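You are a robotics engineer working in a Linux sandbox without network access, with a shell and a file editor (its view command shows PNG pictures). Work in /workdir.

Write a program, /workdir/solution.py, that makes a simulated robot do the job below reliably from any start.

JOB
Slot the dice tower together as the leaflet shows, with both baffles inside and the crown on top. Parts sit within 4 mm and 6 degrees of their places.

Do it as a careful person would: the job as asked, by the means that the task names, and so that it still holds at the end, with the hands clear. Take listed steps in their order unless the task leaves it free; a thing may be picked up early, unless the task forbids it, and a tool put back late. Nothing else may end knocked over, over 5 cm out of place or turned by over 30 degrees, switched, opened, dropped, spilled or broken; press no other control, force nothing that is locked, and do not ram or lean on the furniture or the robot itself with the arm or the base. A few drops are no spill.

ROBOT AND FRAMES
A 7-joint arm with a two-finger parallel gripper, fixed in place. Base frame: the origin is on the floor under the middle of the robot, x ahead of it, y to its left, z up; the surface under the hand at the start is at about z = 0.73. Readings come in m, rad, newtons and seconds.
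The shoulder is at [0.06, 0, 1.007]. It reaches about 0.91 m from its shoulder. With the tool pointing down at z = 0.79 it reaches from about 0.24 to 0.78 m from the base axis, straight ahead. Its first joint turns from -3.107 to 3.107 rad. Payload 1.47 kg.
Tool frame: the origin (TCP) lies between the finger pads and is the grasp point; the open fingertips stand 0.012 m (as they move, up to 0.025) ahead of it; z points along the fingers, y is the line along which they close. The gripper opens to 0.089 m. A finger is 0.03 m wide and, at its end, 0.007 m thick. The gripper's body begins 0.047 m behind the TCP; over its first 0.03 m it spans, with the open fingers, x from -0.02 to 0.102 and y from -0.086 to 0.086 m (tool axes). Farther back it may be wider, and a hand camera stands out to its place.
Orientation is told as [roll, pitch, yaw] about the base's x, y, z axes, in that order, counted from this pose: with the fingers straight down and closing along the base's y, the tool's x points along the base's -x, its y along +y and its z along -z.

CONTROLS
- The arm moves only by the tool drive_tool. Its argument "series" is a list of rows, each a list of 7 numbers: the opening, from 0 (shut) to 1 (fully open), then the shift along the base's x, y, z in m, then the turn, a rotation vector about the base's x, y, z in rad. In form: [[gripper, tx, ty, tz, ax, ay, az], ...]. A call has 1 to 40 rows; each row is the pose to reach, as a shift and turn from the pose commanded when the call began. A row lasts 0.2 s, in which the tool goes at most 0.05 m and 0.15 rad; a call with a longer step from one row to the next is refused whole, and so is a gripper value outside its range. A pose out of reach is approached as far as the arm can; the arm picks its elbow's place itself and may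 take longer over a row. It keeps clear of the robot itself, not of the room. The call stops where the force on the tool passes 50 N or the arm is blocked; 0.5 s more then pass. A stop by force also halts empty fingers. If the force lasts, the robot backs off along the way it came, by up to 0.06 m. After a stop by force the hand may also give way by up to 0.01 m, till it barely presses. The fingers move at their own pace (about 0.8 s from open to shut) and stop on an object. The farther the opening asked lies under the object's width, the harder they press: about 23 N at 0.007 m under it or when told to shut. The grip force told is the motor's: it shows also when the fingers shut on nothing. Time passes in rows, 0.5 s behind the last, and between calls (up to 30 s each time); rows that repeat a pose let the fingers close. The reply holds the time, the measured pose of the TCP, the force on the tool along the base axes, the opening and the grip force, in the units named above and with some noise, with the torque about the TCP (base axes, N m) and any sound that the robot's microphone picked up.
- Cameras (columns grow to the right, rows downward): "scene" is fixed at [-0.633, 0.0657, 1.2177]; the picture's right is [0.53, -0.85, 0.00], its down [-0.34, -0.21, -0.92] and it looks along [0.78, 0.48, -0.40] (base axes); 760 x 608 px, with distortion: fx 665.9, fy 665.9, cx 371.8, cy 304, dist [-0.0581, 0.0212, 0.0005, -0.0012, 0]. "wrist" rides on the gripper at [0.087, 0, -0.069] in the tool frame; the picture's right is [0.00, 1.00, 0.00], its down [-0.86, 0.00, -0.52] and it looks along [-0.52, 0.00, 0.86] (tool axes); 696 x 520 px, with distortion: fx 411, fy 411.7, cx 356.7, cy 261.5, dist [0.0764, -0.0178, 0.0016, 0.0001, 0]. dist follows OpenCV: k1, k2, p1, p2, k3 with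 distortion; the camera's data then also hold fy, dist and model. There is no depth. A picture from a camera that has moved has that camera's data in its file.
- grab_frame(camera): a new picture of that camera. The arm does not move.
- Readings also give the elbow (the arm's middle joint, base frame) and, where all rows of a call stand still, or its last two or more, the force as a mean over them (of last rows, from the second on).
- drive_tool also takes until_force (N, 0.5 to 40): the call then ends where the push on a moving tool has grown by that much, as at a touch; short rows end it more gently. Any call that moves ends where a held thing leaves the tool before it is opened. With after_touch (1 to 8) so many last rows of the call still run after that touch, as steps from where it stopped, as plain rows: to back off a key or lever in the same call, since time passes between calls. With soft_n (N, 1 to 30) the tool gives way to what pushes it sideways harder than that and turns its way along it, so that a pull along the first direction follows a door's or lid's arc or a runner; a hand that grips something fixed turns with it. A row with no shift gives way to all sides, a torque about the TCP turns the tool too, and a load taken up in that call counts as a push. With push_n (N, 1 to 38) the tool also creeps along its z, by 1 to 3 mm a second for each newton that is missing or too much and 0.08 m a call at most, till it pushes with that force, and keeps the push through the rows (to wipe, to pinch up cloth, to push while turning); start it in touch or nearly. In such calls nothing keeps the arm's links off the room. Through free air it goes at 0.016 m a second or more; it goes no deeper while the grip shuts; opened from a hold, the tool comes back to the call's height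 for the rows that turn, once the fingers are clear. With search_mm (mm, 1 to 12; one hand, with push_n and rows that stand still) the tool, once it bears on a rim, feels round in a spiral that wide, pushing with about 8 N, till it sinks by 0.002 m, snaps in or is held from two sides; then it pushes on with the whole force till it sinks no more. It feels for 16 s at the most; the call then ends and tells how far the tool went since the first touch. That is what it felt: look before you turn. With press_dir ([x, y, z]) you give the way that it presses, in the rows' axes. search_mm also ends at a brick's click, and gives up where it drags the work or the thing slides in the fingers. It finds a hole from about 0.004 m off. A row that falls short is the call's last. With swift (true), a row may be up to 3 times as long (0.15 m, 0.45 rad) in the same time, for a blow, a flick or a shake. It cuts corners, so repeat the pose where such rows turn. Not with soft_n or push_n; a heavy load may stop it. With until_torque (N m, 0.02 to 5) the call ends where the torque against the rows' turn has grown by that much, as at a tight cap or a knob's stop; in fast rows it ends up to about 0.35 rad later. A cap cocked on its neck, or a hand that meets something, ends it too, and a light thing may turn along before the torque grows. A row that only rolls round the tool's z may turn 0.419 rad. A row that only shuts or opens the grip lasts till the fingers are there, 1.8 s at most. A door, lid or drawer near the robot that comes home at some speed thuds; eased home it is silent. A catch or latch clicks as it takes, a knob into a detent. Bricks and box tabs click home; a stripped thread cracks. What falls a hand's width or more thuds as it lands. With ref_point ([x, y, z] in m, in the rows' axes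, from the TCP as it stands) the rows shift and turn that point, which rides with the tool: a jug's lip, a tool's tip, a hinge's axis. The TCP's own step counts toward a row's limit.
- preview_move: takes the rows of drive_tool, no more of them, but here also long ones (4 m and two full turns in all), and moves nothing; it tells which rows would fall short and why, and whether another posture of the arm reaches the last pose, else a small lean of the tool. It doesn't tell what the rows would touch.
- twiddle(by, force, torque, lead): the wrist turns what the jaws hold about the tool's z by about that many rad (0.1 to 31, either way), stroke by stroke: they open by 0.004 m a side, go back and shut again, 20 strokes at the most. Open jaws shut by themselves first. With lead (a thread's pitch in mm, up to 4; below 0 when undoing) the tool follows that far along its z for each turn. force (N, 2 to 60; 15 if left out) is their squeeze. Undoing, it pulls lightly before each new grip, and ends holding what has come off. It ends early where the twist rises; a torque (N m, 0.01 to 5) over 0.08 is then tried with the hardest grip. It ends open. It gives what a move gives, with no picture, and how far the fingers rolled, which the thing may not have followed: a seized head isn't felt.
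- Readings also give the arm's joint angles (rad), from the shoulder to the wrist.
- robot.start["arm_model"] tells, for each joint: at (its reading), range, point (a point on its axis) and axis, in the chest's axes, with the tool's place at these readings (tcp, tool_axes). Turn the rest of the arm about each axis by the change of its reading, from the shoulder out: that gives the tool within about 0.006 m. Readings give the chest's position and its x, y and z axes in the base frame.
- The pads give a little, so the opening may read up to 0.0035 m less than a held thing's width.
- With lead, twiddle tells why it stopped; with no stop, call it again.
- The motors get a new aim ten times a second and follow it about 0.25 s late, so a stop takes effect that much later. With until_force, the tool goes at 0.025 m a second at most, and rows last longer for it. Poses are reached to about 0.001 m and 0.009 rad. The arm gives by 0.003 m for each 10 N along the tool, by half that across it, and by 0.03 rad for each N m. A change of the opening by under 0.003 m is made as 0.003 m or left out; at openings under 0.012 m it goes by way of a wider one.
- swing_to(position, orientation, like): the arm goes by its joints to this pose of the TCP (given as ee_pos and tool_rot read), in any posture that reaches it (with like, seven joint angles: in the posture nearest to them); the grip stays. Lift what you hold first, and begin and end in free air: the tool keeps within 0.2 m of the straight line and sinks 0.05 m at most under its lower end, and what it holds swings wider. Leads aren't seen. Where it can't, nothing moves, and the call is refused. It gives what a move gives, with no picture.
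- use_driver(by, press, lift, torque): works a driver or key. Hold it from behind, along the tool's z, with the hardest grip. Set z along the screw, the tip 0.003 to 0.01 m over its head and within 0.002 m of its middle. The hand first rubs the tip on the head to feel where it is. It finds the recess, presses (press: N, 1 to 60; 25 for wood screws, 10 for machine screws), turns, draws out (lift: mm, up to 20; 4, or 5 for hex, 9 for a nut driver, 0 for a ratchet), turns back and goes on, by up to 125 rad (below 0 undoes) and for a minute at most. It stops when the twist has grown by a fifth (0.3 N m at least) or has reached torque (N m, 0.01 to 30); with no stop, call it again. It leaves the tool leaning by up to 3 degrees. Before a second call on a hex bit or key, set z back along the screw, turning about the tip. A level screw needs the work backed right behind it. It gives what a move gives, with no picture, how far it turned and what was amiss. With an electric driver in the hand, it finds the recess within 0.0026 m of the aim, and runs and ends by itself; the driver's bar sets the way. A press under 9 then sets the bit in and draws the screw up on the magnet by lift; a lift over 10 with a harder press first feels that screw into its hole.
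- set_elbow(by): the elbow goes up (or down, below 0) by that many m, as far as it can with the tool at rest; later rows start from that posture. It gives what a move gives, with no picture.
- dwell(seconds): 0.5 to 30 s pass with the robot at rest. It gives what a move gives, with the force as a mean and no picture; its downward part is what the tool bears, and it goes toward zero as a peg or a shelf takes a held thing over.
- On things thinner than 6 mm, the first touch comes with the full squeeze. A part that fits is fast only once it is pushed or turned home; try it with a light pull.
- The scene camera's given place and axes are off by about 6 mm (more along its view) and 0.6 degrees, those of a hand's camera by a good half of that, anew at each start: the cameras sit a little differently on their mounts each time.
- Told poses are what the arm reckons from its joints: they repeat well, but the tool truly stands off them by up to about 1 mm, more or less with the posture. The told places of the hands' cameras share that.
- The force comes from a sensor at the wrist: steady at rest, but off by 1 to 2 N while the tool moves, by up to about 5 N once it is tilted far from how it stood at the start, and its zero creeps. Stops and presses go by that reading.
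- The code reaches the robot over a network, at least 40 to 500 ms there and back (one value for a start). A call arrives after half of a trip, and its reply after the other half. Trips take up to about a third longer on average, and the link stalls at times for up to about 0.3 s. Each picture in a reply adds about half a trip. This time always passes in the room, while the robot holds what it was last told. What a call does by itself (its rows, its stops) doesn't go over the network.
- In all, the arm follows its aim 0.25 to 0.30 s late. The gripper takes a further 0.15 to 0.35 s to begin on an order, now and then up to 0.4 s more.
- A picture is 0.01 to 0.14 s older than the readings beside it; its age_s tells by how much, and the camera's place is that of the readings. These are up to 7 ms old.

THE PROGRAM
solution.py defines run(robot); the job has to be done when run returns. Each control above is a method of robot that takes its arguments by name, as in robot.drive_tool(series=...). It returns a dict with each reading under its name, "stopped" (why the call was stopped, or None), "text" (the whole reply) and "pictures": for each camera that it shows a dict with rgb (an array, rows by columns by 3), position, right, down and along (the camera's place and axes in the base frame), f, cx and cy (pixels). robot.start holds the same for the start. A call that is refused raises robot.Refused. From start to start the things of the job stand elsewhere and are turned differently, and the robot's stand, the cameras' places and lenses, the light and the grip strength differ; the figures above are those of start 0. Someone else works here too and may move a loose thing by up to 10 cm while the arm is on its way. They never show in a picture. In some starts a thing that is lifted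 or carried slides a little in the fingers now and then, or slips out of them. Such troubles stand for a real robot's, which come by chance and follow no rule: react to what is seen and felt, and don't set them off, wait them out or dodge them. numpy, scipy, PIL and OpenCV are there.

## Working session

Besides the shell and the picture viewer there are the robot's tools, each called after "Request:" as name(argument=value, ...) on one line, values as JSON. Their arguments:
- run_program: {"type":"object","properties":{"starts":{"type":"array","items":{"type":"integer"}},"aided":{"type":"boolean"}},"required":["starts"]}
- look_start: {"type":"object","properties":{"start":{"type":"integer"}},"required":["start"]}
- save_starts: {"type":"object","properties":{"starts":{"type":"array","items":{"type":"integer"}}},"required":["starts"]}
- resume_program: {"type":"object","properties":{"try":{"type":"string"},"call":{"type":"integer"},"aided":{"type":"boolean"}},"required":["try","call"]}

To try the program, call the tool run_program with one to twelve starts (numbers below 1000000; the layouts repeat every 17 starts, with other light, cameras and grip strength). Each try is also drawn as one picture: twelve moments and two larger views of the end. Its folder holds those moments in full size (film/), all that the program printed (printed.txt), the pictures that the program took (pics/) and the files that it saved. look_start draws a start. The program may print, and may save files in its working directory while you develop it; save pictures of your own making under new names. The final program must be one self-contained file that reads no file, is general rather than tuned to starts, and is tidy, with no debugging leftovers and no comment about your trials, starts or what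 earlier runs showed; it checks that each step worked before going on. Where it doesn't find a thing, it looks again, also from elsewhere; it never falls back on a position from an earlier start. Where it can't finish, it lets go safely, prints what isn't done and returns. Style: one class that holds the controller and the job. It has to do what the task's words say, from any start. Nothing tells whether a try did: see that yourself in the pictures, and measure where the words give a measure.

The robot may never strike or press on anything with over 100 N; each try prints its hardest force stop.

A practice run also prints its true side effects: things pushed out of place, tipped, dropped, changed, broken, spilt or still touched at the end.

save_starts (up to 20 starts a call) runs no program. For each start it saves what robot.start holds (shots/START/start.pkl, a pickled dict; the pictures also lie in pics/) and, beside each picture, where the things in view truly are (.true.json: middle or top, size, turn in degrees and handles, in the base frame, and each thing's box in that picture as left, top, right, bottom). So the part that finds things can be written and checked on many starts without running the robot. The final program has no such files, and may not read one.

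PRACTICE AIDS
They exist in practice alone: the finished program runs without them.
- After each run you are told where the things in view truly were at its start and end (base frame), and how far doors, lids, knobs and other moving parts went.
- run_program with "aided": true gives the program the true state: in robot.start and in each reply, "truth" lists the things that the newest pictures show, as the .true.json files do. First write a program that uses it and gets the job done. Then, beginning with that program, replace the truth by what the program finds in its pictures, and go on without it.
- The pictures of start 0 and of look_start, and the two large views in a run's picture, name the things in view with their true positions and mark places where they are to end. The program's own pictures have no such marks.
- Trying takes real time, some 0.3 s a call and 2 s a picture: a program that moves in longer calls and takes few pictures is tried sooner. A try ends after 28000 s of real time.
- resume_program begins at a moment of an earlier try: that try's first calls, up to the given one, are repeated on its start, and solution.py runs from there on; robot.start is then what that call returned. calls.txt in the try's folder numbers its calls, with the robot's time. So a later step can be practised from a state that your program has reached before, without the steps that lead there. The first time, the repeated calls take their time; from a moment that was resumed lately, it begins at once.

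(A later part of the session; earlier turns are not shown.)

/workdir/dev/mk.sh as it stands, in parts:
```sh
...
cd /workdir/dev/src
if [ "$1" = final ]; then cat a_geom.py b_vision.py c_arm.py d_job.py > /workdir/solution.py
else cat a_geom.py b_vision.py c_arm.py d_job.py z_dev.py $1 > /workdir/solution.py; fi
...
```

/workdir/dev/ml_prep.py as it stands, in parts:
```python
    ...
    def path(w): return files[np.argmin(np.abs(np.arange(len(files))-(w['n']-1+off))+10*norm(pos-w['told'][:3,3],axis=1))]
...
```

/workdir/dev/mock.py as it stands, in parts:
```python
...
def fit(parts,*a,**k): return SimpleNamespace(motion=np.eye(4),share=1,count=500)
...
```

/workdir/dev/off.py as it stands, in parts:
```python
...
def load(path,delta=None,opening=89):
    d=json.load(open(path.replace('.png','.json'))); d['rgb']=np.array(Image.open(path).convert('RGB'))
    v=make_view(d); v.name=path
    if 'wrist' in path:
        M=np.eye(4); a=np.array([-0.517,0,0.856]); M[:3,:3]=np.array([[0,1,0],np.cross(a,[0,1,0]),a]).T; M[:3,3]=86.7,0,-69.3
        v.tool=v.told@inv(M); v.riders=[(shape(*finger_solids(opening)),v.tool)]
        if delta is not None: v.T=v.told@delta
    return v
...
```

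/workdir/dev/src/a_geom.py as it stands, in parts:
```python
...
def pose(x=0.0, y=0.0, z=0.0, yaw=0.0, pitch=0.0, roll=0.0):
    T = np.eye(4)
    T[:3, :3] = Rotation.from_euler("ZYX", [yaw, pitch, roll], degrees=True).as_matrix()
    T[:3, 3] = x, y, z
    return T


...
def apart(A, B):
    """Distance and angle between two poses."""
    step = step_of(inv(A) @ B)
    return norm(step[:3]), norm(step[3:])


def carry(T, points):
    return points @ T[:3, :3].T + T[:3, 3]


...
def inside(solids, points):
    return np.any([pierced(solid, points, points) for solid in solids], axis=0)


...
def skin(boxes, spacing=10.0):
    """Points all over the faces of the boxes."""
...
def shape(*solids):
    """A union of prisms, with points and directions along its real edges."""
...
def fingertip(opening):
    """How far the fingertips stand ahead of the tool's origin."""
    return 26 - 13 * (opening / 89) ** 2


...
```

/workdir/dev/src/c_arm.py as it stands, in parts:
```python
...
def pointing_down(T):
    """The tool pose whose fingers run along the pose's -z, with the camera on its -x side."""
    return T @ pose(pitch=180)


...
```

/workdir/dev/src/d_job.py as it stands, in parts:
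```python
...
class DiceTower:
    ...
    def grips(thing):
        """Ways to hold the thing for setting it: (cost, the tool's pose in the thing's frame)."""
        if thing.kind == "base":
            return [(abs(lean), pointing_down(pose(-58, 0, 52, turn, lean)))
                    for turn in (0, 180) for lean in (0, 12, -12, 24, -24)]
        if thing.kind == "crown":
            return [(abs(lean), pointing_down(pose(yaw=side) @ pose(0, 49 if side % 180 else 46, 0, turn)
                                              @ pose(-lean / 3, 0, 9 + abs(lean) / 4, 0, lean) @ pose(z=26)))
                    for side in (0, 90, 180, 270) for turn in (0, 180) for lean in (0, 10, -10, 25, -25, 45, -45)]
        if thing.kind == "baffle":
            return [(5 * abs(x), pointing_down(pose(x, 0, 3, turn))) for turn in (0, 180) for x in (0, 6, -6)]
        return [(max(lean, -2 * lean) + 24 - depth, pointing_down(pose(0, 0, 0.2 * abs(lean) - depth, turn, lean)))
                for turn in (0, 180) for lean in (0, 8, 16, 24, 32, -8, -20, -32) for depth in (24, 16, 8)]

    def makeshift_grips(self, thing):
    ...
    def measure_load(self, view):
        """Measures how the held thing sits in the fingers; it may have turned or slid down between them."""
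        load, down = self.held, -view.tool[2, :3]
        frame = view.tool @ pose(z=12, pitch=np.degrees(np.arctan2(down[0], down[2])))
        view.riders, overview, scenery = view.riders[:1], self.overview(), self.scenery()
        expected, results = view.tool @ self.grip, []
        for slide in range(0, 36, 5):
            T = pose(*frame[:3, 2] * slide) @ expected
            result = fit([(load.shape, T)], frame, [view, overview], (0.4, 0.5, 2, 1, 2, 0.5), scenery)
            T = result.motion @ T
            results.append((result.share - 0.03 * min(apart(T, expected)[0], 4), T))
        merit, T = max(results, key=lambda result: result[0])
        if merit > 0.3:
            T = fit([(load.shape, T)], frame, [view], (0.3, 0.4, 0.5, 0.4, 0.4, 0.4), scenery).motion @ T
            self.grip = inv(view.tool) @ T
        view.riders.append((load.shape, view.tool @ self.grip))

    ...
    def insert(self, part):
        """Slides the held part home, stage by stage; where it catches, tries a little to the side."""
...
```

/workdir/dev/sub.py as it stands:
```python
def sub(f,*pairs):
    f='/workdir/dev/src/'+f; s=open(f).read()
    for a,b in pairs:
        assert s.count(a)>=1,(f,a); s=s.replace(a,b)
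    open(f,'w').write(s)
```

```bash
cd /workdir/dev; python3 - <<'E'
import sys; sys.path.insert(0,'.')
from sub import sub
sub('d_job.py',
('''        return [(max(lean, -2 * lean) + 24 - depth, pointing_down(pose(0, 0, 0.2 * abs(lean) - depth, turn, lean)))
                for turn in (0, 180) for lean in (0, 8, 16, 24, 32, -8, -20, -32) for depth in (24, 16, 8)]
''','''        return [(max(lean, -2 * lean) + 2 * higher, pointing_down(pose(0, 0, abs(lean) / 5 + higher - 24, turn, lean)))
                for turn in (0, 180) for lean in (0, 8, 16, 24, 32, -8, -20, -32) for higher in (0, 6, 11, 16)]
'''),
('''        expected, results = view.tool @ self.grip, []
        for slide in range(0, 36, 5):
            T = pose(*frame[:3, 2] * slide) @ expected
            result = fit([(load.shape, T)], frame, [view, overview], (0.4, 0.5, 2, 1, 2, 0.5), scenery)
            T = result.motion @ T
            results.append((result.share - 0.03 * min(apart(T, expected)[0], 4), T))
''','''        expected, results = view.tool @ self.grip, []
        pads = carry(view.tool @ pose(z=fingertip(self.width)), skin([[(-15, 0, -39), (15, 0, -2)]], 2))
        for slide in range(0, 36, 5):
            T = pose(*frame[:3, 2] * slide) @ expected
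            result = fit([(load.shape, T)], frame, [view, overview], (0.4, 0.5, 2, 1, 2, 0.5), scenery)
            T = result.motion @ T
            if slide == 0 or inside(load.shape.solids, carry(inv(T), pads)).any():
                results.append((result.share - 0.03 * min(apart(T, expected)[0], 4), T))
'''))
E
python3 mock.py 3 0 2 | cut -c1-200; ./mk.sh; cp -r src src_023
```

```text
3 ok base [0, 55, 0] -> [0, 55, 166] crown [-15, -140, 9]  leans 0/52/50 0/-24/30 0/-13/30 0/3/30 0/3/30 0/-24/30 0/-24/30 0/35/45 rows 2434 calls 190 pics 58 reach 43 cpu 53
0 ok base [-42, 54, 89] -> [15, 40, 166] crown [81, -183, -122]  leans 0/52/50 0/-24/30 0/-13/30 0/3/30 0/3/30 0/-24/30 0/-24/30 0/35/45 rows 2530 calls 192 pics 58 reach 11 cpu 37
2 ok base [0, 55, 0] -> [15, 25, 180] crown [65, -175, 24]  leans 0/52/50 24/-19/30 32/-7/30 0/3/30 0/3/30 8/-22/30 0/-24/30 0/35/45 rows 2403 calls 186 pics 58 reach 11 cpu 34
```

Request:
run_program(starts=[49,50,51,52,53,54,55,56,57,58,59,60])

```text
start 49: the program ran to its end; ended at 90 s after 26 calls; force stops 0; side effects: none; picture: runs/023_start49/film.png
truly, at the start (base frame, m): dice tower base middle [0.05, 0.501, 0.772], turned -168.0 degrees; slotted side wall middle [-0.158, 0.539, 0.844], turned -1.0 degrees; slotted side wall middle [0.272, 0.531, 0.844], turned -1.0 degrees; yellow baffle middle [-0.161, 0.357, 0.76], turned -1.0 degrees; yellow baffle middle [0.269, 0.349, 0.76], turned -1.0 degrees; blue end panel middle [-0.159, 0.469, 0.832], turned -1.0 degrees; red end panel middle [0.271, 0.461, 0.806], turned -1.0 degrees; tower crown middle [0.114, 0.326, 0.755], turned 49.0 degrees; green felt board middle [0.056, 0.455, 0.742], turned -1.0 degrees; red mailer left inner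 wall middle [0.477, 0.402, 0.731], turned to 0.0 degrees (shut 90.0, open 0.0); red mailer left wall top middle [0.513, 0.402, 0.731], turned to 0.0 degrees (shut 90.0, open 0.0)
truly, at the end (base frame, m): dice tower base middle [0.05, 0.501, 0.772], turned -168.0 degrees; slotted side wall middle [-0.158, 0.539, 0.844], turned -1.0 degrees; slotted side wall middle [0.272, 0.531, 0.844], turned -1.0 degrees; yellow baffle middle [-0.161, 0.357, 0.76], turned -1.0 degrees; yellow baffle middle [0.269, 0.349, 0.76], turned -1.0 degrees; blue end panel middle [-0.159, 0.469, 0.832], turned -1.0 degrees; red end panel middle [0.271, 0.461, 0.806], turned -1.0 degrees; tower crown middle [0.114, 0.326, 0.755], turned 49.0 degrees; green felt board middle [0.056, 0.455, 0.742], turned -1.0 degrees; dice tower leaflet middle [0.118, 0.794, 0.863], turned -1.0 degrees; blue card deck middle [0.458, 0.58, 0.739], turned 4.0 degrees; red mailer left inner wall middle [0.477, 0.402, 0.731], turned to 0.0 degrees (shut 90.0, open 0.0); red mailer left wall top middle [0.513, 0.402, 0.731], turned to 0.0 degrees (shut 90.0, open 0.0)
truly, parts that move: red mailer left inner wall turns from 90 (shut) to 0 (open) degrees: 0 at the start, 0 to 0 on the way, 0 at the end; red mailer left wall top turns from 90 (shut) to 0 (open) degrees: 0 at the start, 0 to 0 on the way, 0 at the end
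^^^^^^^^^^^^^^^^^^^^^^^^^^^^^^^^^^^^^^^
TypeError: _b() got an unexpected keyword argument 'enough'

cpu 29 calls 26 pics 12

start 50: the program ran to its end; ended at 85 s after 24 calls; force stops 0; side effects: none; picture: runs/023_start50/film.png
truly, at the start (base frame, m): dice tower base middle [0.013, 0.531, 0.772], turned 0.0 degrees; slotted side wall middle [-0.202, 0.555, 0.844], turned 0.0 degrees; slotted side wall middle [0.228, 0.556, 0.844], turned 0.0 degrees; yellow baffle middle [-0.202, 0.373, 0.76], turned 0.0 degrees; yellow baffle middle [0.228, 0.374, 0.76], turned 0.0 degrees; blue end panel middle [-0.202, 0.485, 0.832], turned 0.0 degrees; red end panel middle [0.228, 0.486, 0.806], turned 0.0 degrees; tower crown middle [-0.033, 0.395, 0.755], turned -96.0 degrees; green felt board middle [0.013, 0.476, 0.742], turned 0.0 degrees
truly, at the end (base frame, m): dice tower base middle [0.013, 0.531, 0.772], turned 0.0 degrees; slotted side wall middle [-0.202, 0.555, 0.844], turned 0.0 degrees; slotted side wall middle [0.228, 0.556, 0.844], turned 0.0 degrees; yellow baffle middle [-0.202, 0.373, 0.76], turned 0.0 degrees; yellow baffle middle [0.228, 0.374, 0.76], turned 0.0 degrees; blue end panel middle [-0.202, 0.485, 0.832], turned 0.0 degrees; red end panel middle [0.228, 0.486, 0.806], turned 0.0 degrees; tower crown middle [-0.033, 0.395, 0.755], turned -96.0 degrees; green felt board middle [0.013, 0.476, 0.742], turned 0.0 degrees; dice tower leaflet middle [0.018, 0.786, 0.863], turned 2.0 degrees; blue card deck middle [0.408, 0.58, 0.739], turned 4.0 degrees; red mailer left inner wall middle [0.427, 0.402, 0.731], turned to 0.0 degrees (shut 90.0, open 0.0); red mailer left wall top middle [0.463, 0.402,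 0.731], turned to 0.0 degrees (shut 90.0, open 0.0)
truly, parts that move: red mailer left inner wall turns from 90 (shut) to 0 (open) degrees: 0 at the start, 0 to 0 on the way, 0 at the end; red mailer left wall top turns from 90 (shut) to 0 (open) degrees: 0 at the start, 0 to 0 on the way, 0 at the end
^^^^^^^^^^^^^^^^^^^^^^^^^^^^^^^^^^^^^^^
TypeError: _b() got an unexpected keyword argument 'enough'

cpu 30 calls 24 pics 12

start 51: the program ran to its end; ended at 85 s after 24 calls; force stops 0; side effects: none; picture: runs/023_start51/film.png
truly, at the start (base frame, m): dice tower base middle [-0.013, 0.594, 0.772], turned 89.0 degrees; slotted side wall middle [-0.186, 0.62, 0.844], turned 0.0 degrees; slotted side wall middle [0.244, 0.621, 0.844], turned 0.0 degrees; yellow baffle middle [-0.185, 0.438, 0.76], turned 0.0 degrees; yellow baffle middle [0.245, 0.439, 0.76], turned 0.0 degrees; blue end panel middle [-0.186, 0.55, 0.832], turned 0.0 degrees; red end panel middle [0.244, 0.551, 0.806], turned 0.0 degrees; tower crown middle [0.11, 0.357, 0.755], turned -122.0 degrees; red mailer left inner wall middle [0.427, 0.452, 0.731], turned to 0.0 degrees (shut 90.0, open 0.0); red mailer left wall top middle [0.463, 0.452, 0.731], turned to 0.0 degrees (shut 90.0, open 0.0); red mailer left front ear middle [0.512, 0.361, 0.731], turned to -0.0 degrees (shut 90.0, open 0.0); red mailer left outer wall middle [0.501, 0.452, 0.731], turned to -0.0 degrees (shut 90.0, open 0.0)
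truly, at the end (base frame, m): dice tower base middle [-0.013, 0.594, 0.772], turned 89.0 degrees; slotted side wall middle [-0.186, 0.62, 0.844], turned 0.0 degrees; slotted side wall middle [0.244, 0.621, 0.844], turned 0.0 degrees; yellow baffle middle [-0.185, 0.438, 0.76], turned 0.0 degrees; yellow baffle middle [0.245, 0.439, 0.76], turned 0.0 degrees; blue end panel middle [-0.186, 0.55, 0.832], turned 0.0 degrees; red end panel middle [0.244, 0.551, 0.806], turned 0.0 degrees; tower crown middle [0.11, 0.357, 0.755], turned -122.0 degrees; green felt board middle [0.029, 0.54, 0.742], turned 0.0 degrees; dice tower leaflet middle [-0.043, 0.849, 0.863], turned 3.0 degrees; blue card deck middle [0.408, 0.63, 0.739], turned 4.0 degrees; red mailer left inner wall middle [0.427, 0.452, 0.731], turned to 0.0 degrees (shut 90.0, open 0.0)
truly, parts that move: red mailer left inner wall turns from 90 (shut) to 0 (open) degrees: 0 at the start, 0 to 0 on the way, 0 at the end; red mailer left wall top turns from 90 (shut) to 0 (open) degrees: 0 at the start, 0 to 0 on the way, 0 at the end; red mailer left front ear turns from 90 (shut) to 0 (open) degrees: -0 at the start, -0 to -0 on the way, -0 at the end; red mailer left outer wall turns from 90 (shut) to 0 (open) degrees: -0 at the start, -0 to -0 on the way, -0 at the end; red mailer left back ear turns from 90 (shut) to 0 (open) degrees: 0 at the start, 0 to 0 on the way, 0 at the end
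^^^^^^^^^^^^^^^^^^^^^^^^^^^^^^^^^^^^^^^
TypeError: _b() got an unexpected keyword argument 'enough'

cpu 28 calls 24 pics 12

start 52: the program ran to its end; ended at 85 s after 24 calls; force stops 0; side effects: none; picture: runs/023_start52/film.png
truly, at the start (base frame, m): dice tower base middle [0.065, 0.645, 0.772], turned 0.0 degrees; slotted side wall middle [-0.15, 0.669, 0.844], turned 0.0 degrees; slotted side wall middle [0.28, 0.671, 0.844], turned 0.0 degrees; yellow baffle middle [-0.149, 0.487, 0.76], turned 0.0 degrees; yellow baffle middle [0.281, 0.489, 0.76], turned 0.0 degrees; blue end panel middle [-0.15, 0.599, 0.832], turned 0.0 degrees; red end panel middle [0.28, 0.601, 0.806], turned 0.0 degrees; tower crown middle [0.002, 0.42, 0.755], turned -117.0 degrees; green felt board middle [0.065, 0.59, 0.742], turned 0.0 degrees
truly, at the end (base frame, m): dice tower base middle [0.065, 0.645, 0.772], turned 0.0 degrees; slotted side wall middle [-0.15, 0.669, 0.844], turned 0.0 degrees; slotted side wall middle [0.28, 0.671, 0.844], turned 0.0 degrees; yellow baffle middle [-0.149, 0.487, 0.76], turned 0.0 degrees; yellow baffle middle [0.281, 0.489, 0.76], turned 0.0 degrees; blue end panel middle [-0.15, 0.599, 0.832], turned 0.0 degrees; red end panel middle [0.28, 0.601, 0.806], turned 0.0 degrees; tower crown middle [0.002, 0.42, 0.755], turned -117.0 degrees; green felt board middle [0.065, 0.59, 0.742], turned 0.0 degrees; dice tower leaflet middle [0.003, 0.903, 0.863], turned 0.0 degrees; blue card deck middle [0.458, 0.68, 0.739], turned 4.0 degrees
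truly, parts that move: red mailer left inner wall turns from 90 (shut) to 0 (open) degrees: 0 at the start, 0 to 0 on the way, 0 at the end
^^^^^^^^^^^^^^^^^^^^^^^^^^^^^^^^^^^^^^^
TypeError: _b() got an unexpected keyword argument 'enough'

cpu 28 calls 24 pics 12

start 53: the program ran to its end; ended at 97 s after 24 calls; force stops 0; side effects: none; picture: runs/023_start53/film.png
truly, at the start (base frame, m): dice tower base middle [0.008, 0.65, 0.772], turned 0.0 degrees; slotted side wall middle [-0.207, 0.675, 0.844], turned 0.0 degrees; slotted side wall middle [0.223, 0.675, 0.844], turned 0.0 degrees; yellow baffle middle [-0.207, 0.493, 0.76], turned 0.0 degrees; yellow baffle middle [0.223, 0.493, 0.76], turned 0.0 degrees; blue end panel middle [-0.207, 0.605, 0.832], turned 0.0 degrees; red end panel middle [0.223, 0.605, 0.806], turned 0.0 degrees; tower crown middle [0.073, 0.42, 0.755], turned 24.0 degrees; green felt board middle [0.008, 0.595, 0.742], turned 0.0 degrees
truly, at the end (base frame, m): dice tower base middle [0.008, 0.65, 0.772], turned 0.0 degrees; slotted side wall middle [-0.207, 0.675, 0.844], turned 0.0 degrees; slotted side wall middle [0.223, 0.675, 0.844], turned 0.0 degrees; yellow baffle middle [-0.207, 0.493, 0.76], turned 0.0 degrees; yellow baffle middle [0.223, 0.493, 0.76], turned 0.0 degrees; blue end panel middle [-0.207, 0.605, 0.832], turned 0.0 degrees; red end panel middle [0.223, 0.605, 0.806], turned 0.0 degrees; tower crown middle [0.073, 0.42, 0.755], turned 24.0 degrees; green felt board middle [0.008, 0.595, 0.742], turned 0.0 degrees; dice tower leaflet middle [0.0, 0.908, 0.863], turned -1.0 degrees; blue card deck middle [0.408, 0.68, 0.739], turned 4.0 degrees
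truly, parts that move: red mailer left inner wall turns from 90 (shut) to 0 (open) degrees: 0 at the start, 0 to 0 on the way, 0 at the end; red mailer left wall top turns from 90 (shut) to 0 (open) degrees: 0 at the start, 0 to 0 on the way, 0 at the end
^^^^^^^^^^^^^^^^^^^^^^^^^^^^^^^^^^^^^^^
TypeError: _b() got an unexpected keyword argument 'enough'

cpu 29 calls 24 pics 12

start 54: the program ran to its end; ended at 83 s after 26 calls; force stops 0; side effects: none; picture: runs/023_start54/film.png
truly, at the start (base frame, m): dice tower base middle [0.063, 0.535, 0.772], turned 0.0 degrees; slotted side wall middle [-0.152, 0.562, 0.844], turned 0.0 degrees; slotted side wall middle [0.278, 0.558, 0.844], turned 0.0 degrees; yellow baffle middle [-0.153, 0.38, 0.76], turned 0.0 degrees; yellow baffle middle [0.277, 0.376, 0.76], turned 0.0 degrees; blue end panel middle [-0.152, 0.492, 0.832], turned 0.0 degrees; red end panel middle [0.278, 0.488, 0.806], turned 0.0 degrees; tower crown middle [0.048, 0.34, 0.755], turned 9.0 degrees; red mailer left front ear middle [0.562, 0.311, 0.731], turned to -0.0 degrees (shut 90.0, open 0.0); red mailer left inner wall middle [0.477, 0.402, 0.731], turned to 0.0 degrees (shut 90.0, open 0.0)
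truly, at the end (base frame, m): dice tower base middle [0.063, 0.535, 0.772], turned 0.0 degrees; slotted side wall middle [-0.152, 0.562, 0.844], turned 0.0 degrees; slotted side wall middle [0.278, 0.558, 0.844], turned 0.0 degrees; yellow baffle middle [-0.153, 0.38, 0.76], turned 0.0 degrees; yellow baffle middle [0.277, 0.376, 0.76], turned 0.0 degrees; blue end panel middle [-0.152, 0.492, 0.832], turned 0.0 degrees; red end panel middle [0.278, 0.488, 0.806], turned 0.0 degrees; tower crown middle [0.048, 0.34, 0.755], turned 9.0 degrees; green felt board middle [0.063, 0.48, 0.742], turned 0.0 degrees; dice tower leaflet middle [0.142, 0.779, 0.863], turned -1.0 degrees; blue card deck middle [0.458, 0.58, 0.739], turned 4.0 degrees; red mailer left inner wall middle [0.477, 0.402, 0.731], turned to 0.0 degrees (shut 90.0, open 0.0); red mailer left wall top middle [0.513, 0.402, 0.731], turned to 0.0 degrees (shut 90.0, open 0.0)
truly, parts that move: red mailer left front ear turns from 90 (shut) to 0 (open) degrees: -0 at the start, -0 to -0 on the way, -0 at the end; red mailer left inner wall turns from 90 (shut) to 0 (open) degrees: 0 at the start, 0 to 0 on the way, 0 at the end; red mailer left wall top turns from 90 (shut) to 0 (open) degrees: 0 at the start, 0 to 0 on the way, 0 at the end
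^^^^^^^^^^^^^^^^^^^^^^^^^^^^^^^^^^^^^^^
TypeError: _b() got an unexpected keyword argument 'enough'

cpu 29 calls 26 pics 12

start 55: the program ran to its end; ended at 82 s after 22 calls; force stops 0; side effects: none; picture: runs/023_start55/film.png
truly, at the start (base frame, m): dice tower base middle [0.076, 0.615, 0.772], turned -176.0 degrees; slotted side wall middle [-0.103, 0.574, 0.844], turned 4.0 degrees; slotted side wall middle [0.327, 0.601, 0.844], turned 4.0 degrees; yellow baffle middle [-0.091, 0.393, 0.76], turned 4.0 degrees; yellow baffle middle [0.338, 0.419, 0.76], turned 4.0 degrees; blue end panel middle [-0.098, 0.504, 0.832], turned 4.0 degrees; red end panel middle [0.331, 0.531, 0.806], turned 4.0 degrees; tower crown middle [0.209, 0.399, 0.755], turned 106.0 degrees; red mailer left inner wall middle [0.527, 0.452, 0.731], turned to 0.0 degrees (shut 90.0, open 0.0); red mailer left wall top middle [0.563, 0.452, 0.731], turned to 0.0 degrees (shut 90.0, open 0.0); red mailer left front ear middle [0.612, 0.361, 0.731], turned to -0.0 degrees (shut 90.0, open 0.0); red mailer left outer wall middle [0.601, 0.452, 0.731], turned to -0.0 degrees (shut 90.0, open 0.0); blue card deck middle [0.508, 0.63, 0.739], turned 4.0 degrees
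truly, at the end (base frame, m): dice tower base middle [0.076, 0.615, 0.772], turned -176.0 degrees; slotted side wall middle [-0.103, 0.574, 0.844], turned 4.0 degrees; slotted side wall middle [0.327, 0.601, 0.844], turned 4.0 degrees; yellow baffle middle [-0.091, 0.393, 0.76], turned 4.0 degrees; yellow baffle middle [0.338, 0.419, 0.76], turned 4.0 degrees; blue end panel middle [-0.098, 0.504, 0.832], turned 4.0 degrees; red end panel middle [0.331, 0.531, 0.806], turned 4.0 degrees; tower crown middle [0.209, 0.399, 0.755], turned 106.0 degrees; green felt board middle [0.117, 0.508, 0.742], turned 4.0 degrees; dice tower leaflet middle [0.106, 0.833, 0.863], turned 3.0 degrees; blue card deck middle [0.508, 0.63, 0.739], turned 4.0 degrees; red mailer left inner wall middle [0.527, 0.452, 0.731], turned to 0.0 degrees (shut 90.0, open 0.0)
truly, parts that move: red mailer left inner wall turns from 90 (shut) to 0 (open) degrees: 0 at the start, 0 to 0 on the way, 0 at the end; red mailer left wall top turns from 90 (shut) to 0 (open) degrees: 0 at the start, 0 to 0 on the way, 0 at the end; red mailer left front ear turns from 90 (shut) to 0 (open) degrees: -0 at the start, -0 to -0 on the way, -0 at the end; red mailer left outer wall turns from 90 (shut) to 0 (open) degrees: -0 at the start, -0 to -0 on the way, -0 at the end
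^^^^^^^^^^^^^^^^^^^^^^^^^^^^^^^^^^^^^^^
TypeError: _b() got an unexpected keyword argument 'enough'

cpu 29 calls 22 pics 12

start 56: the program ran to its end; ended at 80 s after 24 calls; force stops 0; side effects: none; picture: runs/023_start56/film.png
truly, at the start (base frame, m): dice tower base middle [0.057, 0.637, 0.772], turned 0.0 degrees; slotted side wall middle [-0.159, 0.661, 0.844], turned 0.0 degrees; slotted side wall middle [0.271, 0.664, 0.844], turned 0.0 degrees; yellow baffle middle [-0.157, 0.479, 0.76], turned 0.0 degrees; yellow baffle middle [0.273, 0.482, 0.76], turned 0.0 degrees; blue end panel middle [-0.158, 0.591, 0.832], turned 0.0 degrees; red end panel middle [0.272, 0.594, 0.806], turned 0.0 degrees; tower crown middle [0.019, 0.482, 0.755], turned 86.0 degrees; green felt board middle [0.057, 0.582, 0.742], turned 0.0 degrees; red mailer left inner wall middle [0.427, 0.502, 0.731], turned to 0.0 degrees (shut 90.0, open 0.0); red mailer left wall top middle [0.463, 0.502, 0.731], turned to 0.0 degrees (shut 90.0, open 0.0)
truly, at the end (base frame, m): dice tower base middle [0.057, 0.637, 0.772], turned 0.0 degrees; slotted side wall middle [-0.159, 0.661, 0.844], turned 0.0 degrees; slotted side wall middle [0.271, 0.664, 0.844], turned 0.0 degrees; yellow baffle middle [-0.157, 0.479, 0.76], turned 0.0 degrees; yellow baffle middle [0.273, 0.482, 0.76], turned 0.0 degrees; blue end panel middle [-0.158, 0.591, 0.832], turned 0.0 degrees; red end panel middle [0.272, 0.594, 0.806], turned 0.0 degrees; tower crown middle [0.019, 0.482, 0.755], turned 86.0 degrees; green felt board middle [0.057, 0.582, 0.742], turned 0.0 degrees; dice tower leaflet middle [-0.015, 0.898, 0.863], turned 2.0 degrees; blue card deck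 middle [0.408, 0.68, 0.739], turned 4.0 degrees; red mailer left inner wall middle [0.427, 0.502, 0.731], turned to 0.0 degrees (shut 90.0, open 0.0)
truly, parts that move: red mailer left inner wall turns from 90 (shut) to 0 (open) degrees: 0 at the start, 0 to 0 on the way, 0 at the end; red mailer left wall top turns from 90 (shut) to 0 (open) degrees: 0 at the start, 0 to 0 on the way, 0 at the end; red mailer left outer wall turns from 90 (shut) to 0 (open) degrees: -0 at the start, -0 to -0 on the way, -0 at the end; red mailer left back ear turns from 90 (shut) to 0 (open) degrees: 0 at the start, 0 to 0 on the way, 0 at the end
^^^^^^^^^^^^^^^^^^^^^^^^^^^^^^^^^^^^^^^
TypeError: _b() got an unexpected keyword argument 'enough'

cpu 30 calls 24 pics 12

start 57: the program ran to its end; ended at 78 s after 24 calls; force stops 0; side effects: none; picture: runs/023_start57/film.png
truly, at the start (base frame, m): dice tower base middle [0.053, 0.621, 0.772], turned 166.0 degrees; slotted side wall middle [-0.144, 0.616, 0.844], turned 0.0 degrees; slotted side wall middle [0.286, 0.619, 0.844], turned 0.0 degrees; yellow baffle middle [-0.142, 0.434, 0.76], turned 0.0 degrees; yellow baffle middle [0.288, 0.437, 0.76], turned 0.0 degrees; blue end panel middle [-0.143, 0.546, 0.832], turned 0.0 degrees; red end panel middle [0.287, 0.549, 0.806], turned 0.0 degrees; tower crown middle [0.146, 0.355, 0.755], turned 134.0 degrees; green felt board middle [0.072, 0.537, 0.742], turned 0.0 degrees
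truly, at the end (base frame, m): dice tower base middle [0.053, 0.621, 0.772], turned 166.0 degrees; slotted side wall middle [-0.144, 0.616, 0.844], turned 0.0 degrees; slotted side wall middle [0.286, 0.619, 0.844], turned 0.0 degrees; yellow baffle middle [-0.142, 0.434, 0.76], turned 0.0 degrees; yellow baffle middle [0.288, 0.437, 0.76], turned 0.0 degrees; blue end panel middle [-0.143, 0.546, 0.832], turned 0.0 degrees; red end panel middle [0.287, 0.549, 0.806], turned 0.0 degrees; tower crown middle [0.146, 0.355, 0.755], turned 134.0 degrees; green felt board middle [0.072, 0.537, 0.742], turned 0.0 degrees; dice tower leaflet middle [0.13, 0.849, 0.863], turned -3.0 degrees; blue card deck middle [0.458, 0.63, 0.739], turned 4.0 degrees; red mailer left inner wall middle [0.476, 0.452, 0.731], turned to 0.0 degrees (shut 90.0, open 0.0)
truly, parts that move: red mailer left inner wall turns from 90 (shut) to 0 (open) degrees: 0 at the start, 0 to 0 on the way, 0 at the end; red mailer left wall top turns from 90 (shut) to 0 (open) degrees: 0 at the start, 0 to 0 on the way, 0 at the end; red mailer left outer wall turns from 90 (shut) to 0 (open) degrees: -0 at the start, -0 to -0 on the way, -0 at the end; red mailer left front ear turns from 90 (shut) to 0 (open) degrees: -0 at the start, -0 to -0 on the way, -0 at the end
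^^^^^^^^^^^^^^^^^^^^^^^^^^^^^^^^^^^^^^^
TypeError: _b() got an unexpected keyword argument 'enough'

cpu 28 calls 24 pics 12

start 58: the program ran to its end; ended at 80 s after 24 calls; force stops 0; side effects: none; picture: runs/023_start58/film.png
truly, at the start (base frame, m): dice tower base middle [0.076, 0.615, 0.772], turned 0.0 degrees; slotted side wall middle [-0.138, 0.642, 0.844], turned 0.0 degrees; slotted side wall middle [0.292, 0.638, 0.844], turned 0.0 degrees; yellow baffle middle [-0.14, 0.46, 0.76], turned 0.0 degrees; yellow baffle middle [0.29, 0.456, 0.76], turned 0.0 degrees; blue end panel middle [-0.139, 0.572, 0.832], turned 0.0 degrees; red end panel middle [0.291, 0.568, 0.806], turned 0.0 degrees; tower crown middle [0.121, 0.473, 0.755], turned -42.0 degrees; green felt board middle [0.076, 0.56, 0.742], turned 0.0 degrees
truly, at the end (base frame, m): dice tower base middle [0.076, 0.615, 0.772], turned 0.0 degrees; slotted side wall middle [-0.138, 0.642, 0.844], turned 0.0 degrees; slotted side wall middle [0.292, 0.638, 0.844], turned 0.0 degrees; yellow baffle middle [-0.14, 0.46, 0.76], turned 0.0 degrees; yellow baffle middle [0.29, 0.456, 0.76], turned 0.0 degrees; blue end panel middle [-0.139, 0.572, 0.832], turned 0.0 degrees; red end panel middle [0.291, 0.568, 0.806], turned 0.0 degrees; tower crown middle [0.121, 0.473, 0.755], turned -42.0 degrees; green felt board middle [0.076, 0.56, 0.742], turned 0.0 degrees; dice tower leaflet middle [0.014, 0.879, 0.863], turned -5.0 degrees; blue card deck middle [0.458, 0.68, 0.739], turned 4.0 degrees; red mailer left inner wall middle [0.477, 0.502, 0.731], turned to 0.0 degrees (shut 90.0, open 0.0); red mailer left wall top middle [0.513, 0.502, 0.731], turned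 to 0.0 degrees (shut 90.0, open 0.0)
truly, parts that move: red mailer left inner wall turns from 90 (shut) to 0 (open) degrees: 0 at the start, 0 to 0 on the way, 0 at the end; red mailer left wall top turns from 90 (shut) to 0 (open) degrees: 0 at the start, 0 to 0 on the way, 0 at the end
^^^^^^^^^^^^^^^^^^^^^^^^^^^^^^^^^^^^^^^
TypeError: _b() got an unexpected keyword argument 'enough'

cpu 30 calls 24 pics 12

start 59: the program ran to its end; ended at 85 s after 26 calls; force stops 0; side effects: none; picture: runs/023_start59/film.png
truly, at the start (base frame, m): dice tower base middle [0.083, 0.525, 0.772], turned 107.0 degrees; slotted side wall middle [-0.157, 0.575, 0.844], turned 0.0 degrees; slotted side wall middle [0.273, 0.575, 0.844], turned 0.0 degrees; yellow baffle middle [-0.157, 0.393, 0.76], turned 0.0 degrees; yellow baffle middle [0.273, 0.393, 0.76], turned 0.0 degrees; blue end panel middle [-0.157, 0.505, 0.832], turned 0.0 degrees; red end panel middle [0.273, 0.505, 0.806], turned 0.0 degrees; tower crown middle [0.063, 0.323, 0.755], turned 19.0 degrees; green felt board middle [0.058, 0.495, 0.742], turned 0.0 degrees
truly, at the end (base frame, m): dice tower base middle [0.083, 0.525, 0.772], turned 107.0 degrees; slotted side wall middle [-0.157, 0.575, 0.844], turned 0.0 degrees; slotted side wall middle [0.273, 0.575, 0.844], turned 0.0 degrees; yellow baffle middle [-0.157, 0.393, 0.76], turned 0.0 degrees; yellow baffle middle [0.273, 0.393, 0.76], turned 0.0 degrees; blue end panel middle [-0.157, 0.505, 0.832], turned 0.0 degrees; red end panel middle [0.273, 0.505, 0.806], turned 0.0 degrees; tower crown middle [0.063, 0.323, 0.755], turned 19.0 degrees; green felt board middle [0.058, 0.495, 0.742], turned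 0.0 degrees; dice tower leaflet middle [0.17, 0.807, 0.863], turned 1.0 degrees; blue card deck middle [0.458, 0.58, 0.739], turned 4.0 degrees; red mailer left inner wall middle [0.477, 0.402, 0.731], turned to 0.0 degrees (shut 90.0, open 0.0)
truly, parts that move: red mailer left inner wall turns from 90 (shut) to 0 (open) degrees: 0 at the start, 0 to 0 on the way, 0 at the end; red mailer left wall top turns from 90 (shut) to 0 (open) degrees: 0 at the start, 0 to 0 on the way, 0 at the end
^^^^^^^^^^^^^^^^^^^^^^^^^^^^^^^^^^^^^^^
TypeError: _b() got an unexpected keyword argument 'enough'

cpu 29 calls 26 pics 12

start 60: the program ran to its end; ended at 73 s after 22 calls; force stops 0; side effects: none; picture: runs/023_start60/film.png
truly, at the start (base frame, m): dice tower base middle [0.109, 0.551, 0.772], turned 1.0 degrees; slotted side wall middle [-0.107, 0.571, 0.844], turned 1.0 degrees; slotted side wall middle [0.323, 0.582, 0.844], turned 1.0 degrees; yellow baffle middle [-0.102, 0.389, 0.76], turned 1.0 degrees; yellow baffle middle [0.328, 0.4, 0.76], turned 1.0 degrees; blue end panel middle [-0.105, 0.501, 0.832], turned 1.0 degrees; red end panel middle [0.325, 0.512, 0.806], turned 1.0 degrees; tower crown middle [0.189, 0.377, 0.755], turned 166.0 degrees; green felt board middle [0.11, 0.496, 0.742], turned 1.0 degrees; dice tower leaflet middle [0.071, 0.821, 0.863], turned 1.0 degrees
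truly, at the end (base frame, m): dice tower base middle [0.109, 0.551, 0.772], turned 1.0 degrees; slotted side wall middle [-0.107, 0.571, 0.844], turned 1.0 degrees; slotted side wall middle [0.323, 0.582, 0.844], turned 1.0 degrees; yellow baffle middle [-0.102, 0.389, 0.76], turned 1.0 degrees; yellow baffle middle [0.328, 0.4, 0.76], turned 1.0 degrees; blue end panel middle [-0.105, 0.501, 0.832], turned 1.0 degrees; red end panel middle [0.325, 0.512, 0.806], turned 1.0 degrees; tower crown middle [0.189, 0.377, 0.755], turned 166.0 degrees; green felt board middle [0.11, 0.496, 0.742], turned 1.0 degrees; dice tower leaflet middle [0.071, 0.821, 0.863], turned 1.0 degrees; blue card deck middle [0.508, 0.63, 0.739], turned 4.0 degrees
truly, parts that move: red mailer left inner wall turns from 90 (shut) to 0 (open) degrees: 0 at the start, 0 to 0 on the way, 0 at the end; red mailer left wall top turns from 90 (shut) to 0 (open) degrees: 0 at the start, 0 to 0 on the way, 0 at the end; red mailer left front ear turns from 90 (shut) to 0 (open) degrees: -0 at the start, -0 to -0 on the way, -0 at the end
^^^^^^^^^^^^^^^^^^^^^^^^^^^^^^^^^^^^^^^
TypeError: _b() got an unexpected keyword argument 'enough'

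cpu 28 calls 22 pics 12
```

```bash
cd /workdir/dev; cat src/z_dev.py; cat mk.sh; wc -l src/*.py
```

```text
# ================= development trailer =================
import warnings; warnings.simplefilter('ignore')
import time as _time, pickle as _pickle, traceback as _tb, re as _re
_S = dict(n=0, pics=0, fits=[], t0=_time.process_time(), log=None, truth=None)
def _p(*a):
    if _S['log'] is None: _S['log']=open('log.txt','w')
    print(*a,file=_S['log'],flush=True)
def _show(T): return np.round(np.r_[T[:3,3],Rotation.from_matrix(T[:3,:3]).as_euler('ZYX',degrees=True)],1).tolist()
def _swivel(r):
    T=told_tool(r); w=T[:3,3]-246.8*T[:3,2]-SHOULDER; e=np.array(r['elbow'])*1e3-SHOULDER
    return -cross2(w[:2]/norm(w[:2]),e[:2])
class _Bot:
    def __init__(s, r): s.r=r; s.start=r.start; s.Refused=r.Refused
    def __getattr__(s, k):
        f=getattr(s.r,k)
        def g(**kw):
            _S['n']+=1
            try: r=f(**kw)
            except s.Refused as e:
                _p('  REFUSED',k,str(e)[:300]); raise
            if k=='grab_frame':
                _S['pics']+=1
                for p in r['pictures'].values(): p['n']=_S['pics']
                if r.get('truth'):
                    t=r['truth']; t=t['things'] if isinstance(t,dict) else t
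                    now={(x['name'][:11],*[round(c*1e3) for c in x['centre']],x.get('yaw'),x.get('tilt')) for x in t if 'centre' in x}
                    new=now-(_S['truth'] or set()); _S['truth']=now|(_S['truth'] or set())
                    if new: _p('   truth',sorted(new,key=str))
            elif k=='preview_move': _p(f"  #{_S['n']} preview {r['text'][-300:]}")
            else:
                extra=' '.join(l for l in r['text'].split('\n') if (':' not in l[:16] or 'reach' in l or 'sound' in l) and not l.startswith('joints allow'))
                _p(f"  #{_S['n']} t{r['clock']:.0f} {k if k!='drive_tool' else len(kw['series'])} {kw.get('until_force','')} {np.round(np.array(r['ee_pos'])*1e3,1).tolist()} F{r['ft_force']} w{r['width']*1e3:.1f} J{np.round(r['joint angles'],1).tolist()} sw{_swivel(r):.0f}".replace(', ',' '), r['stopped'] or '', extra[:150])
            return r
        return g
_make_view=make_view
def make_view(p):
    v=_make_view(p); v.n=p.get('n',0); return v
_fit=fit
def fit(parts,frame,views,spread,others=(),**kw):
    r=_fit(parts,frame,views,spread,others,**kw)
    st=[f.name for f in _tb.extract_stack()[:-1] if f.name not in('refit','g','<listcomp>','<genexpr>')]
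    names=[_S['names'].get(id(f),'?') for f,_ in parts]
    if st[-1] not in ('best_guess','measure_load'): _p(f"    fit{len(_S['fits'])} {st[-1]} {'+'.join(n[:8] for n in names)} v{[v.n for v in views]} share {r.share:.2f} n {r.count} step {np.round(step_of(inv(frame)@r.motion@frame),2).tolist()}".replace(', ',' '))
    _S['fits'].append(dict(parts=[(_S['names'].get(id(f)),T) for f,T in parts],others=[(_S['names'].get(id(f)),T) for f,T in others],frame=frame,spread=spread,motion=r.motion,kw=kw,
        share=r.share,fn=st[-1],views=[dict(n=v.n,T=v.T,told=v.told,tool=v.tool,riders=v.riders) for v in views]))
    return r
_hand_eye=hand_eye
def hand_eye(*a):
    r=_hand_eye(*a); _p('    hand_eye',np.round(step_of(r),2).tolist()); return r
def _wrap(name,after=None):
    f=getattr(DiceTower,name,None)
    if f is None: return
    def g(self,*a,**k):
        _p(f"> {name}",*[x.name for x in a if hasattr(x,'kind')],f"cpu {_time.process_time()-_S['t0']:.0f}")
        r=f(self,*a,**k)
        if after: after(self,r,a)
        return r
    setattr(DiceTower,name,g)
def _state(s,r=None,a=None):
    for t in (s.board,s.base,*s.parts):
        if t.T is not None and (t.placed or t.kind in('board','base','crown')): _p('     ',t.name,np.round(step_of(inv(s.base.T@t.seat)@t.T),1).tolist() if t.placed else _show(t.T))
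for _n in ('survey','inspect_tower'): _wrap(_n,_state)
_tk=DiceTower.take
def _t(s,thing,plan):
    _p('     plan cost %.0f grasp'%plan.cost,_show(plan.grasp),'tool',np.round(coordinates(thing.T@plan.grasp)).tolist(),'->',np.round(coordinates(plan.route[-1]@plan.grasp)).tolist(),'out',plan.out[:3,3].round().tolist()); return _tk(s,thing,plan)
DiceTower.take=_t
_bg=DiceTower.best_guess
def _b(s,thing,guesses,views,*a):
    k=len(_S['fits']); r=_bg(s,thing,guesses,views,*a)
    _p(f'     guess {thing.name} fit{k}..',' '.join('%.0f'%(100*f['share']) for f in _S['fits'][k+1::2]),'->',_show(thing.T) if r else None); return r
DiceTower.best_guess=_b
for _n in ('site_base','take','set_part','let_go','align','insert','set_down','straighten','regroup','search','retrieve','examine','put_back','drag','push_home'): _wrap(_n)
_ml=DiceTower.measure_load
def _m(self,view):
    g=self.grip; k=len(_S['fits']); _ml(self,view); e=step_of(inv(g)@self.grip)
    _p(f"     load fit{k}..",' '.join('%.0f'%(100*f['share']) for f in _S['fits'][k:]),'change',np.round(e,1).tolist(),'centre',np.round(carry(view.tool@self.grip,self.held.shape.hull.mean(0))).tolist())
DiceTower.measure_load=_m
_drive=DiceTower.drive
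def _d(self,tools,**k):
    r=_drive(self,tools,**k); e=step_of(inv(tools[-1])@self.tool)
    if k or not r or norm(e[:3])>1.2: _p('     arrived' if r else '     NOT ARRIVED',np.round(e,2).tolist())
    return r
DiceTower.drive=_d
_si=Setback.__init__
def _s2(self,*a):
    _p('!! SETBACK',*a); _si(self,*a); j=_S.get('job')
    if j:
        _S.setdefault('states',[]).append(dict(why=a,tower=j.tower,things={t.name:(t.T,t.placed,getattr(t,'seat',None)) for t in (j.board,j.base,*j.parts)}))
        _pickle.dump(_S['states'],open('states.pkl','wb'))
Setback.__init__=_s2
def run(robot):
    job=_S['job']=DiceTower(_Bot(robot))
    _S['names']={id(t.shape):t.name for t in (job.board,job.base,*job.parts)}; _S['names'][id(job.leaflet)]='leaflet'
    try: getattr(job,'main',job.run)()
    except Exception:
        _p(_tb.format_exc()); print(_tb.format_exc()[-100:])
        job.robot.grab_frame(camera='wrist'); job.robot.grab_frame(camera='scene')
    finally:
        _pickle.dump(dict(pics=_S['pics'],fits=_S['fits'],mount=job.mount,err=job.mount_error),open('fits.pkl','wb'))
        print('cpu %.0f calls %d pics %d'%(_time.process_time()-_S['t0'],_S['n'],_S['pics']))
#!/bin/bash
cd /workdir/dev/src
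if [ "$1" = final ]; then cat a_geom.py b_vision.py c_arm.py d_job.py > /workdir/solution.py
else cat a_geom.py b_vision.py c_arm.py d_job.py z_dev.py $1 > /workdir/solution.py; fi
python3 -m py_compile /workdir/solution.py && rm -rf /workdir/__pycache__
  233 src/a_geom.py
  305 src/b_vision.py
  145 src/c_arm.py
  873 src/d_job.py
   16 src/y_drop.py
  103 src/z_dev.py
 1675 total
```

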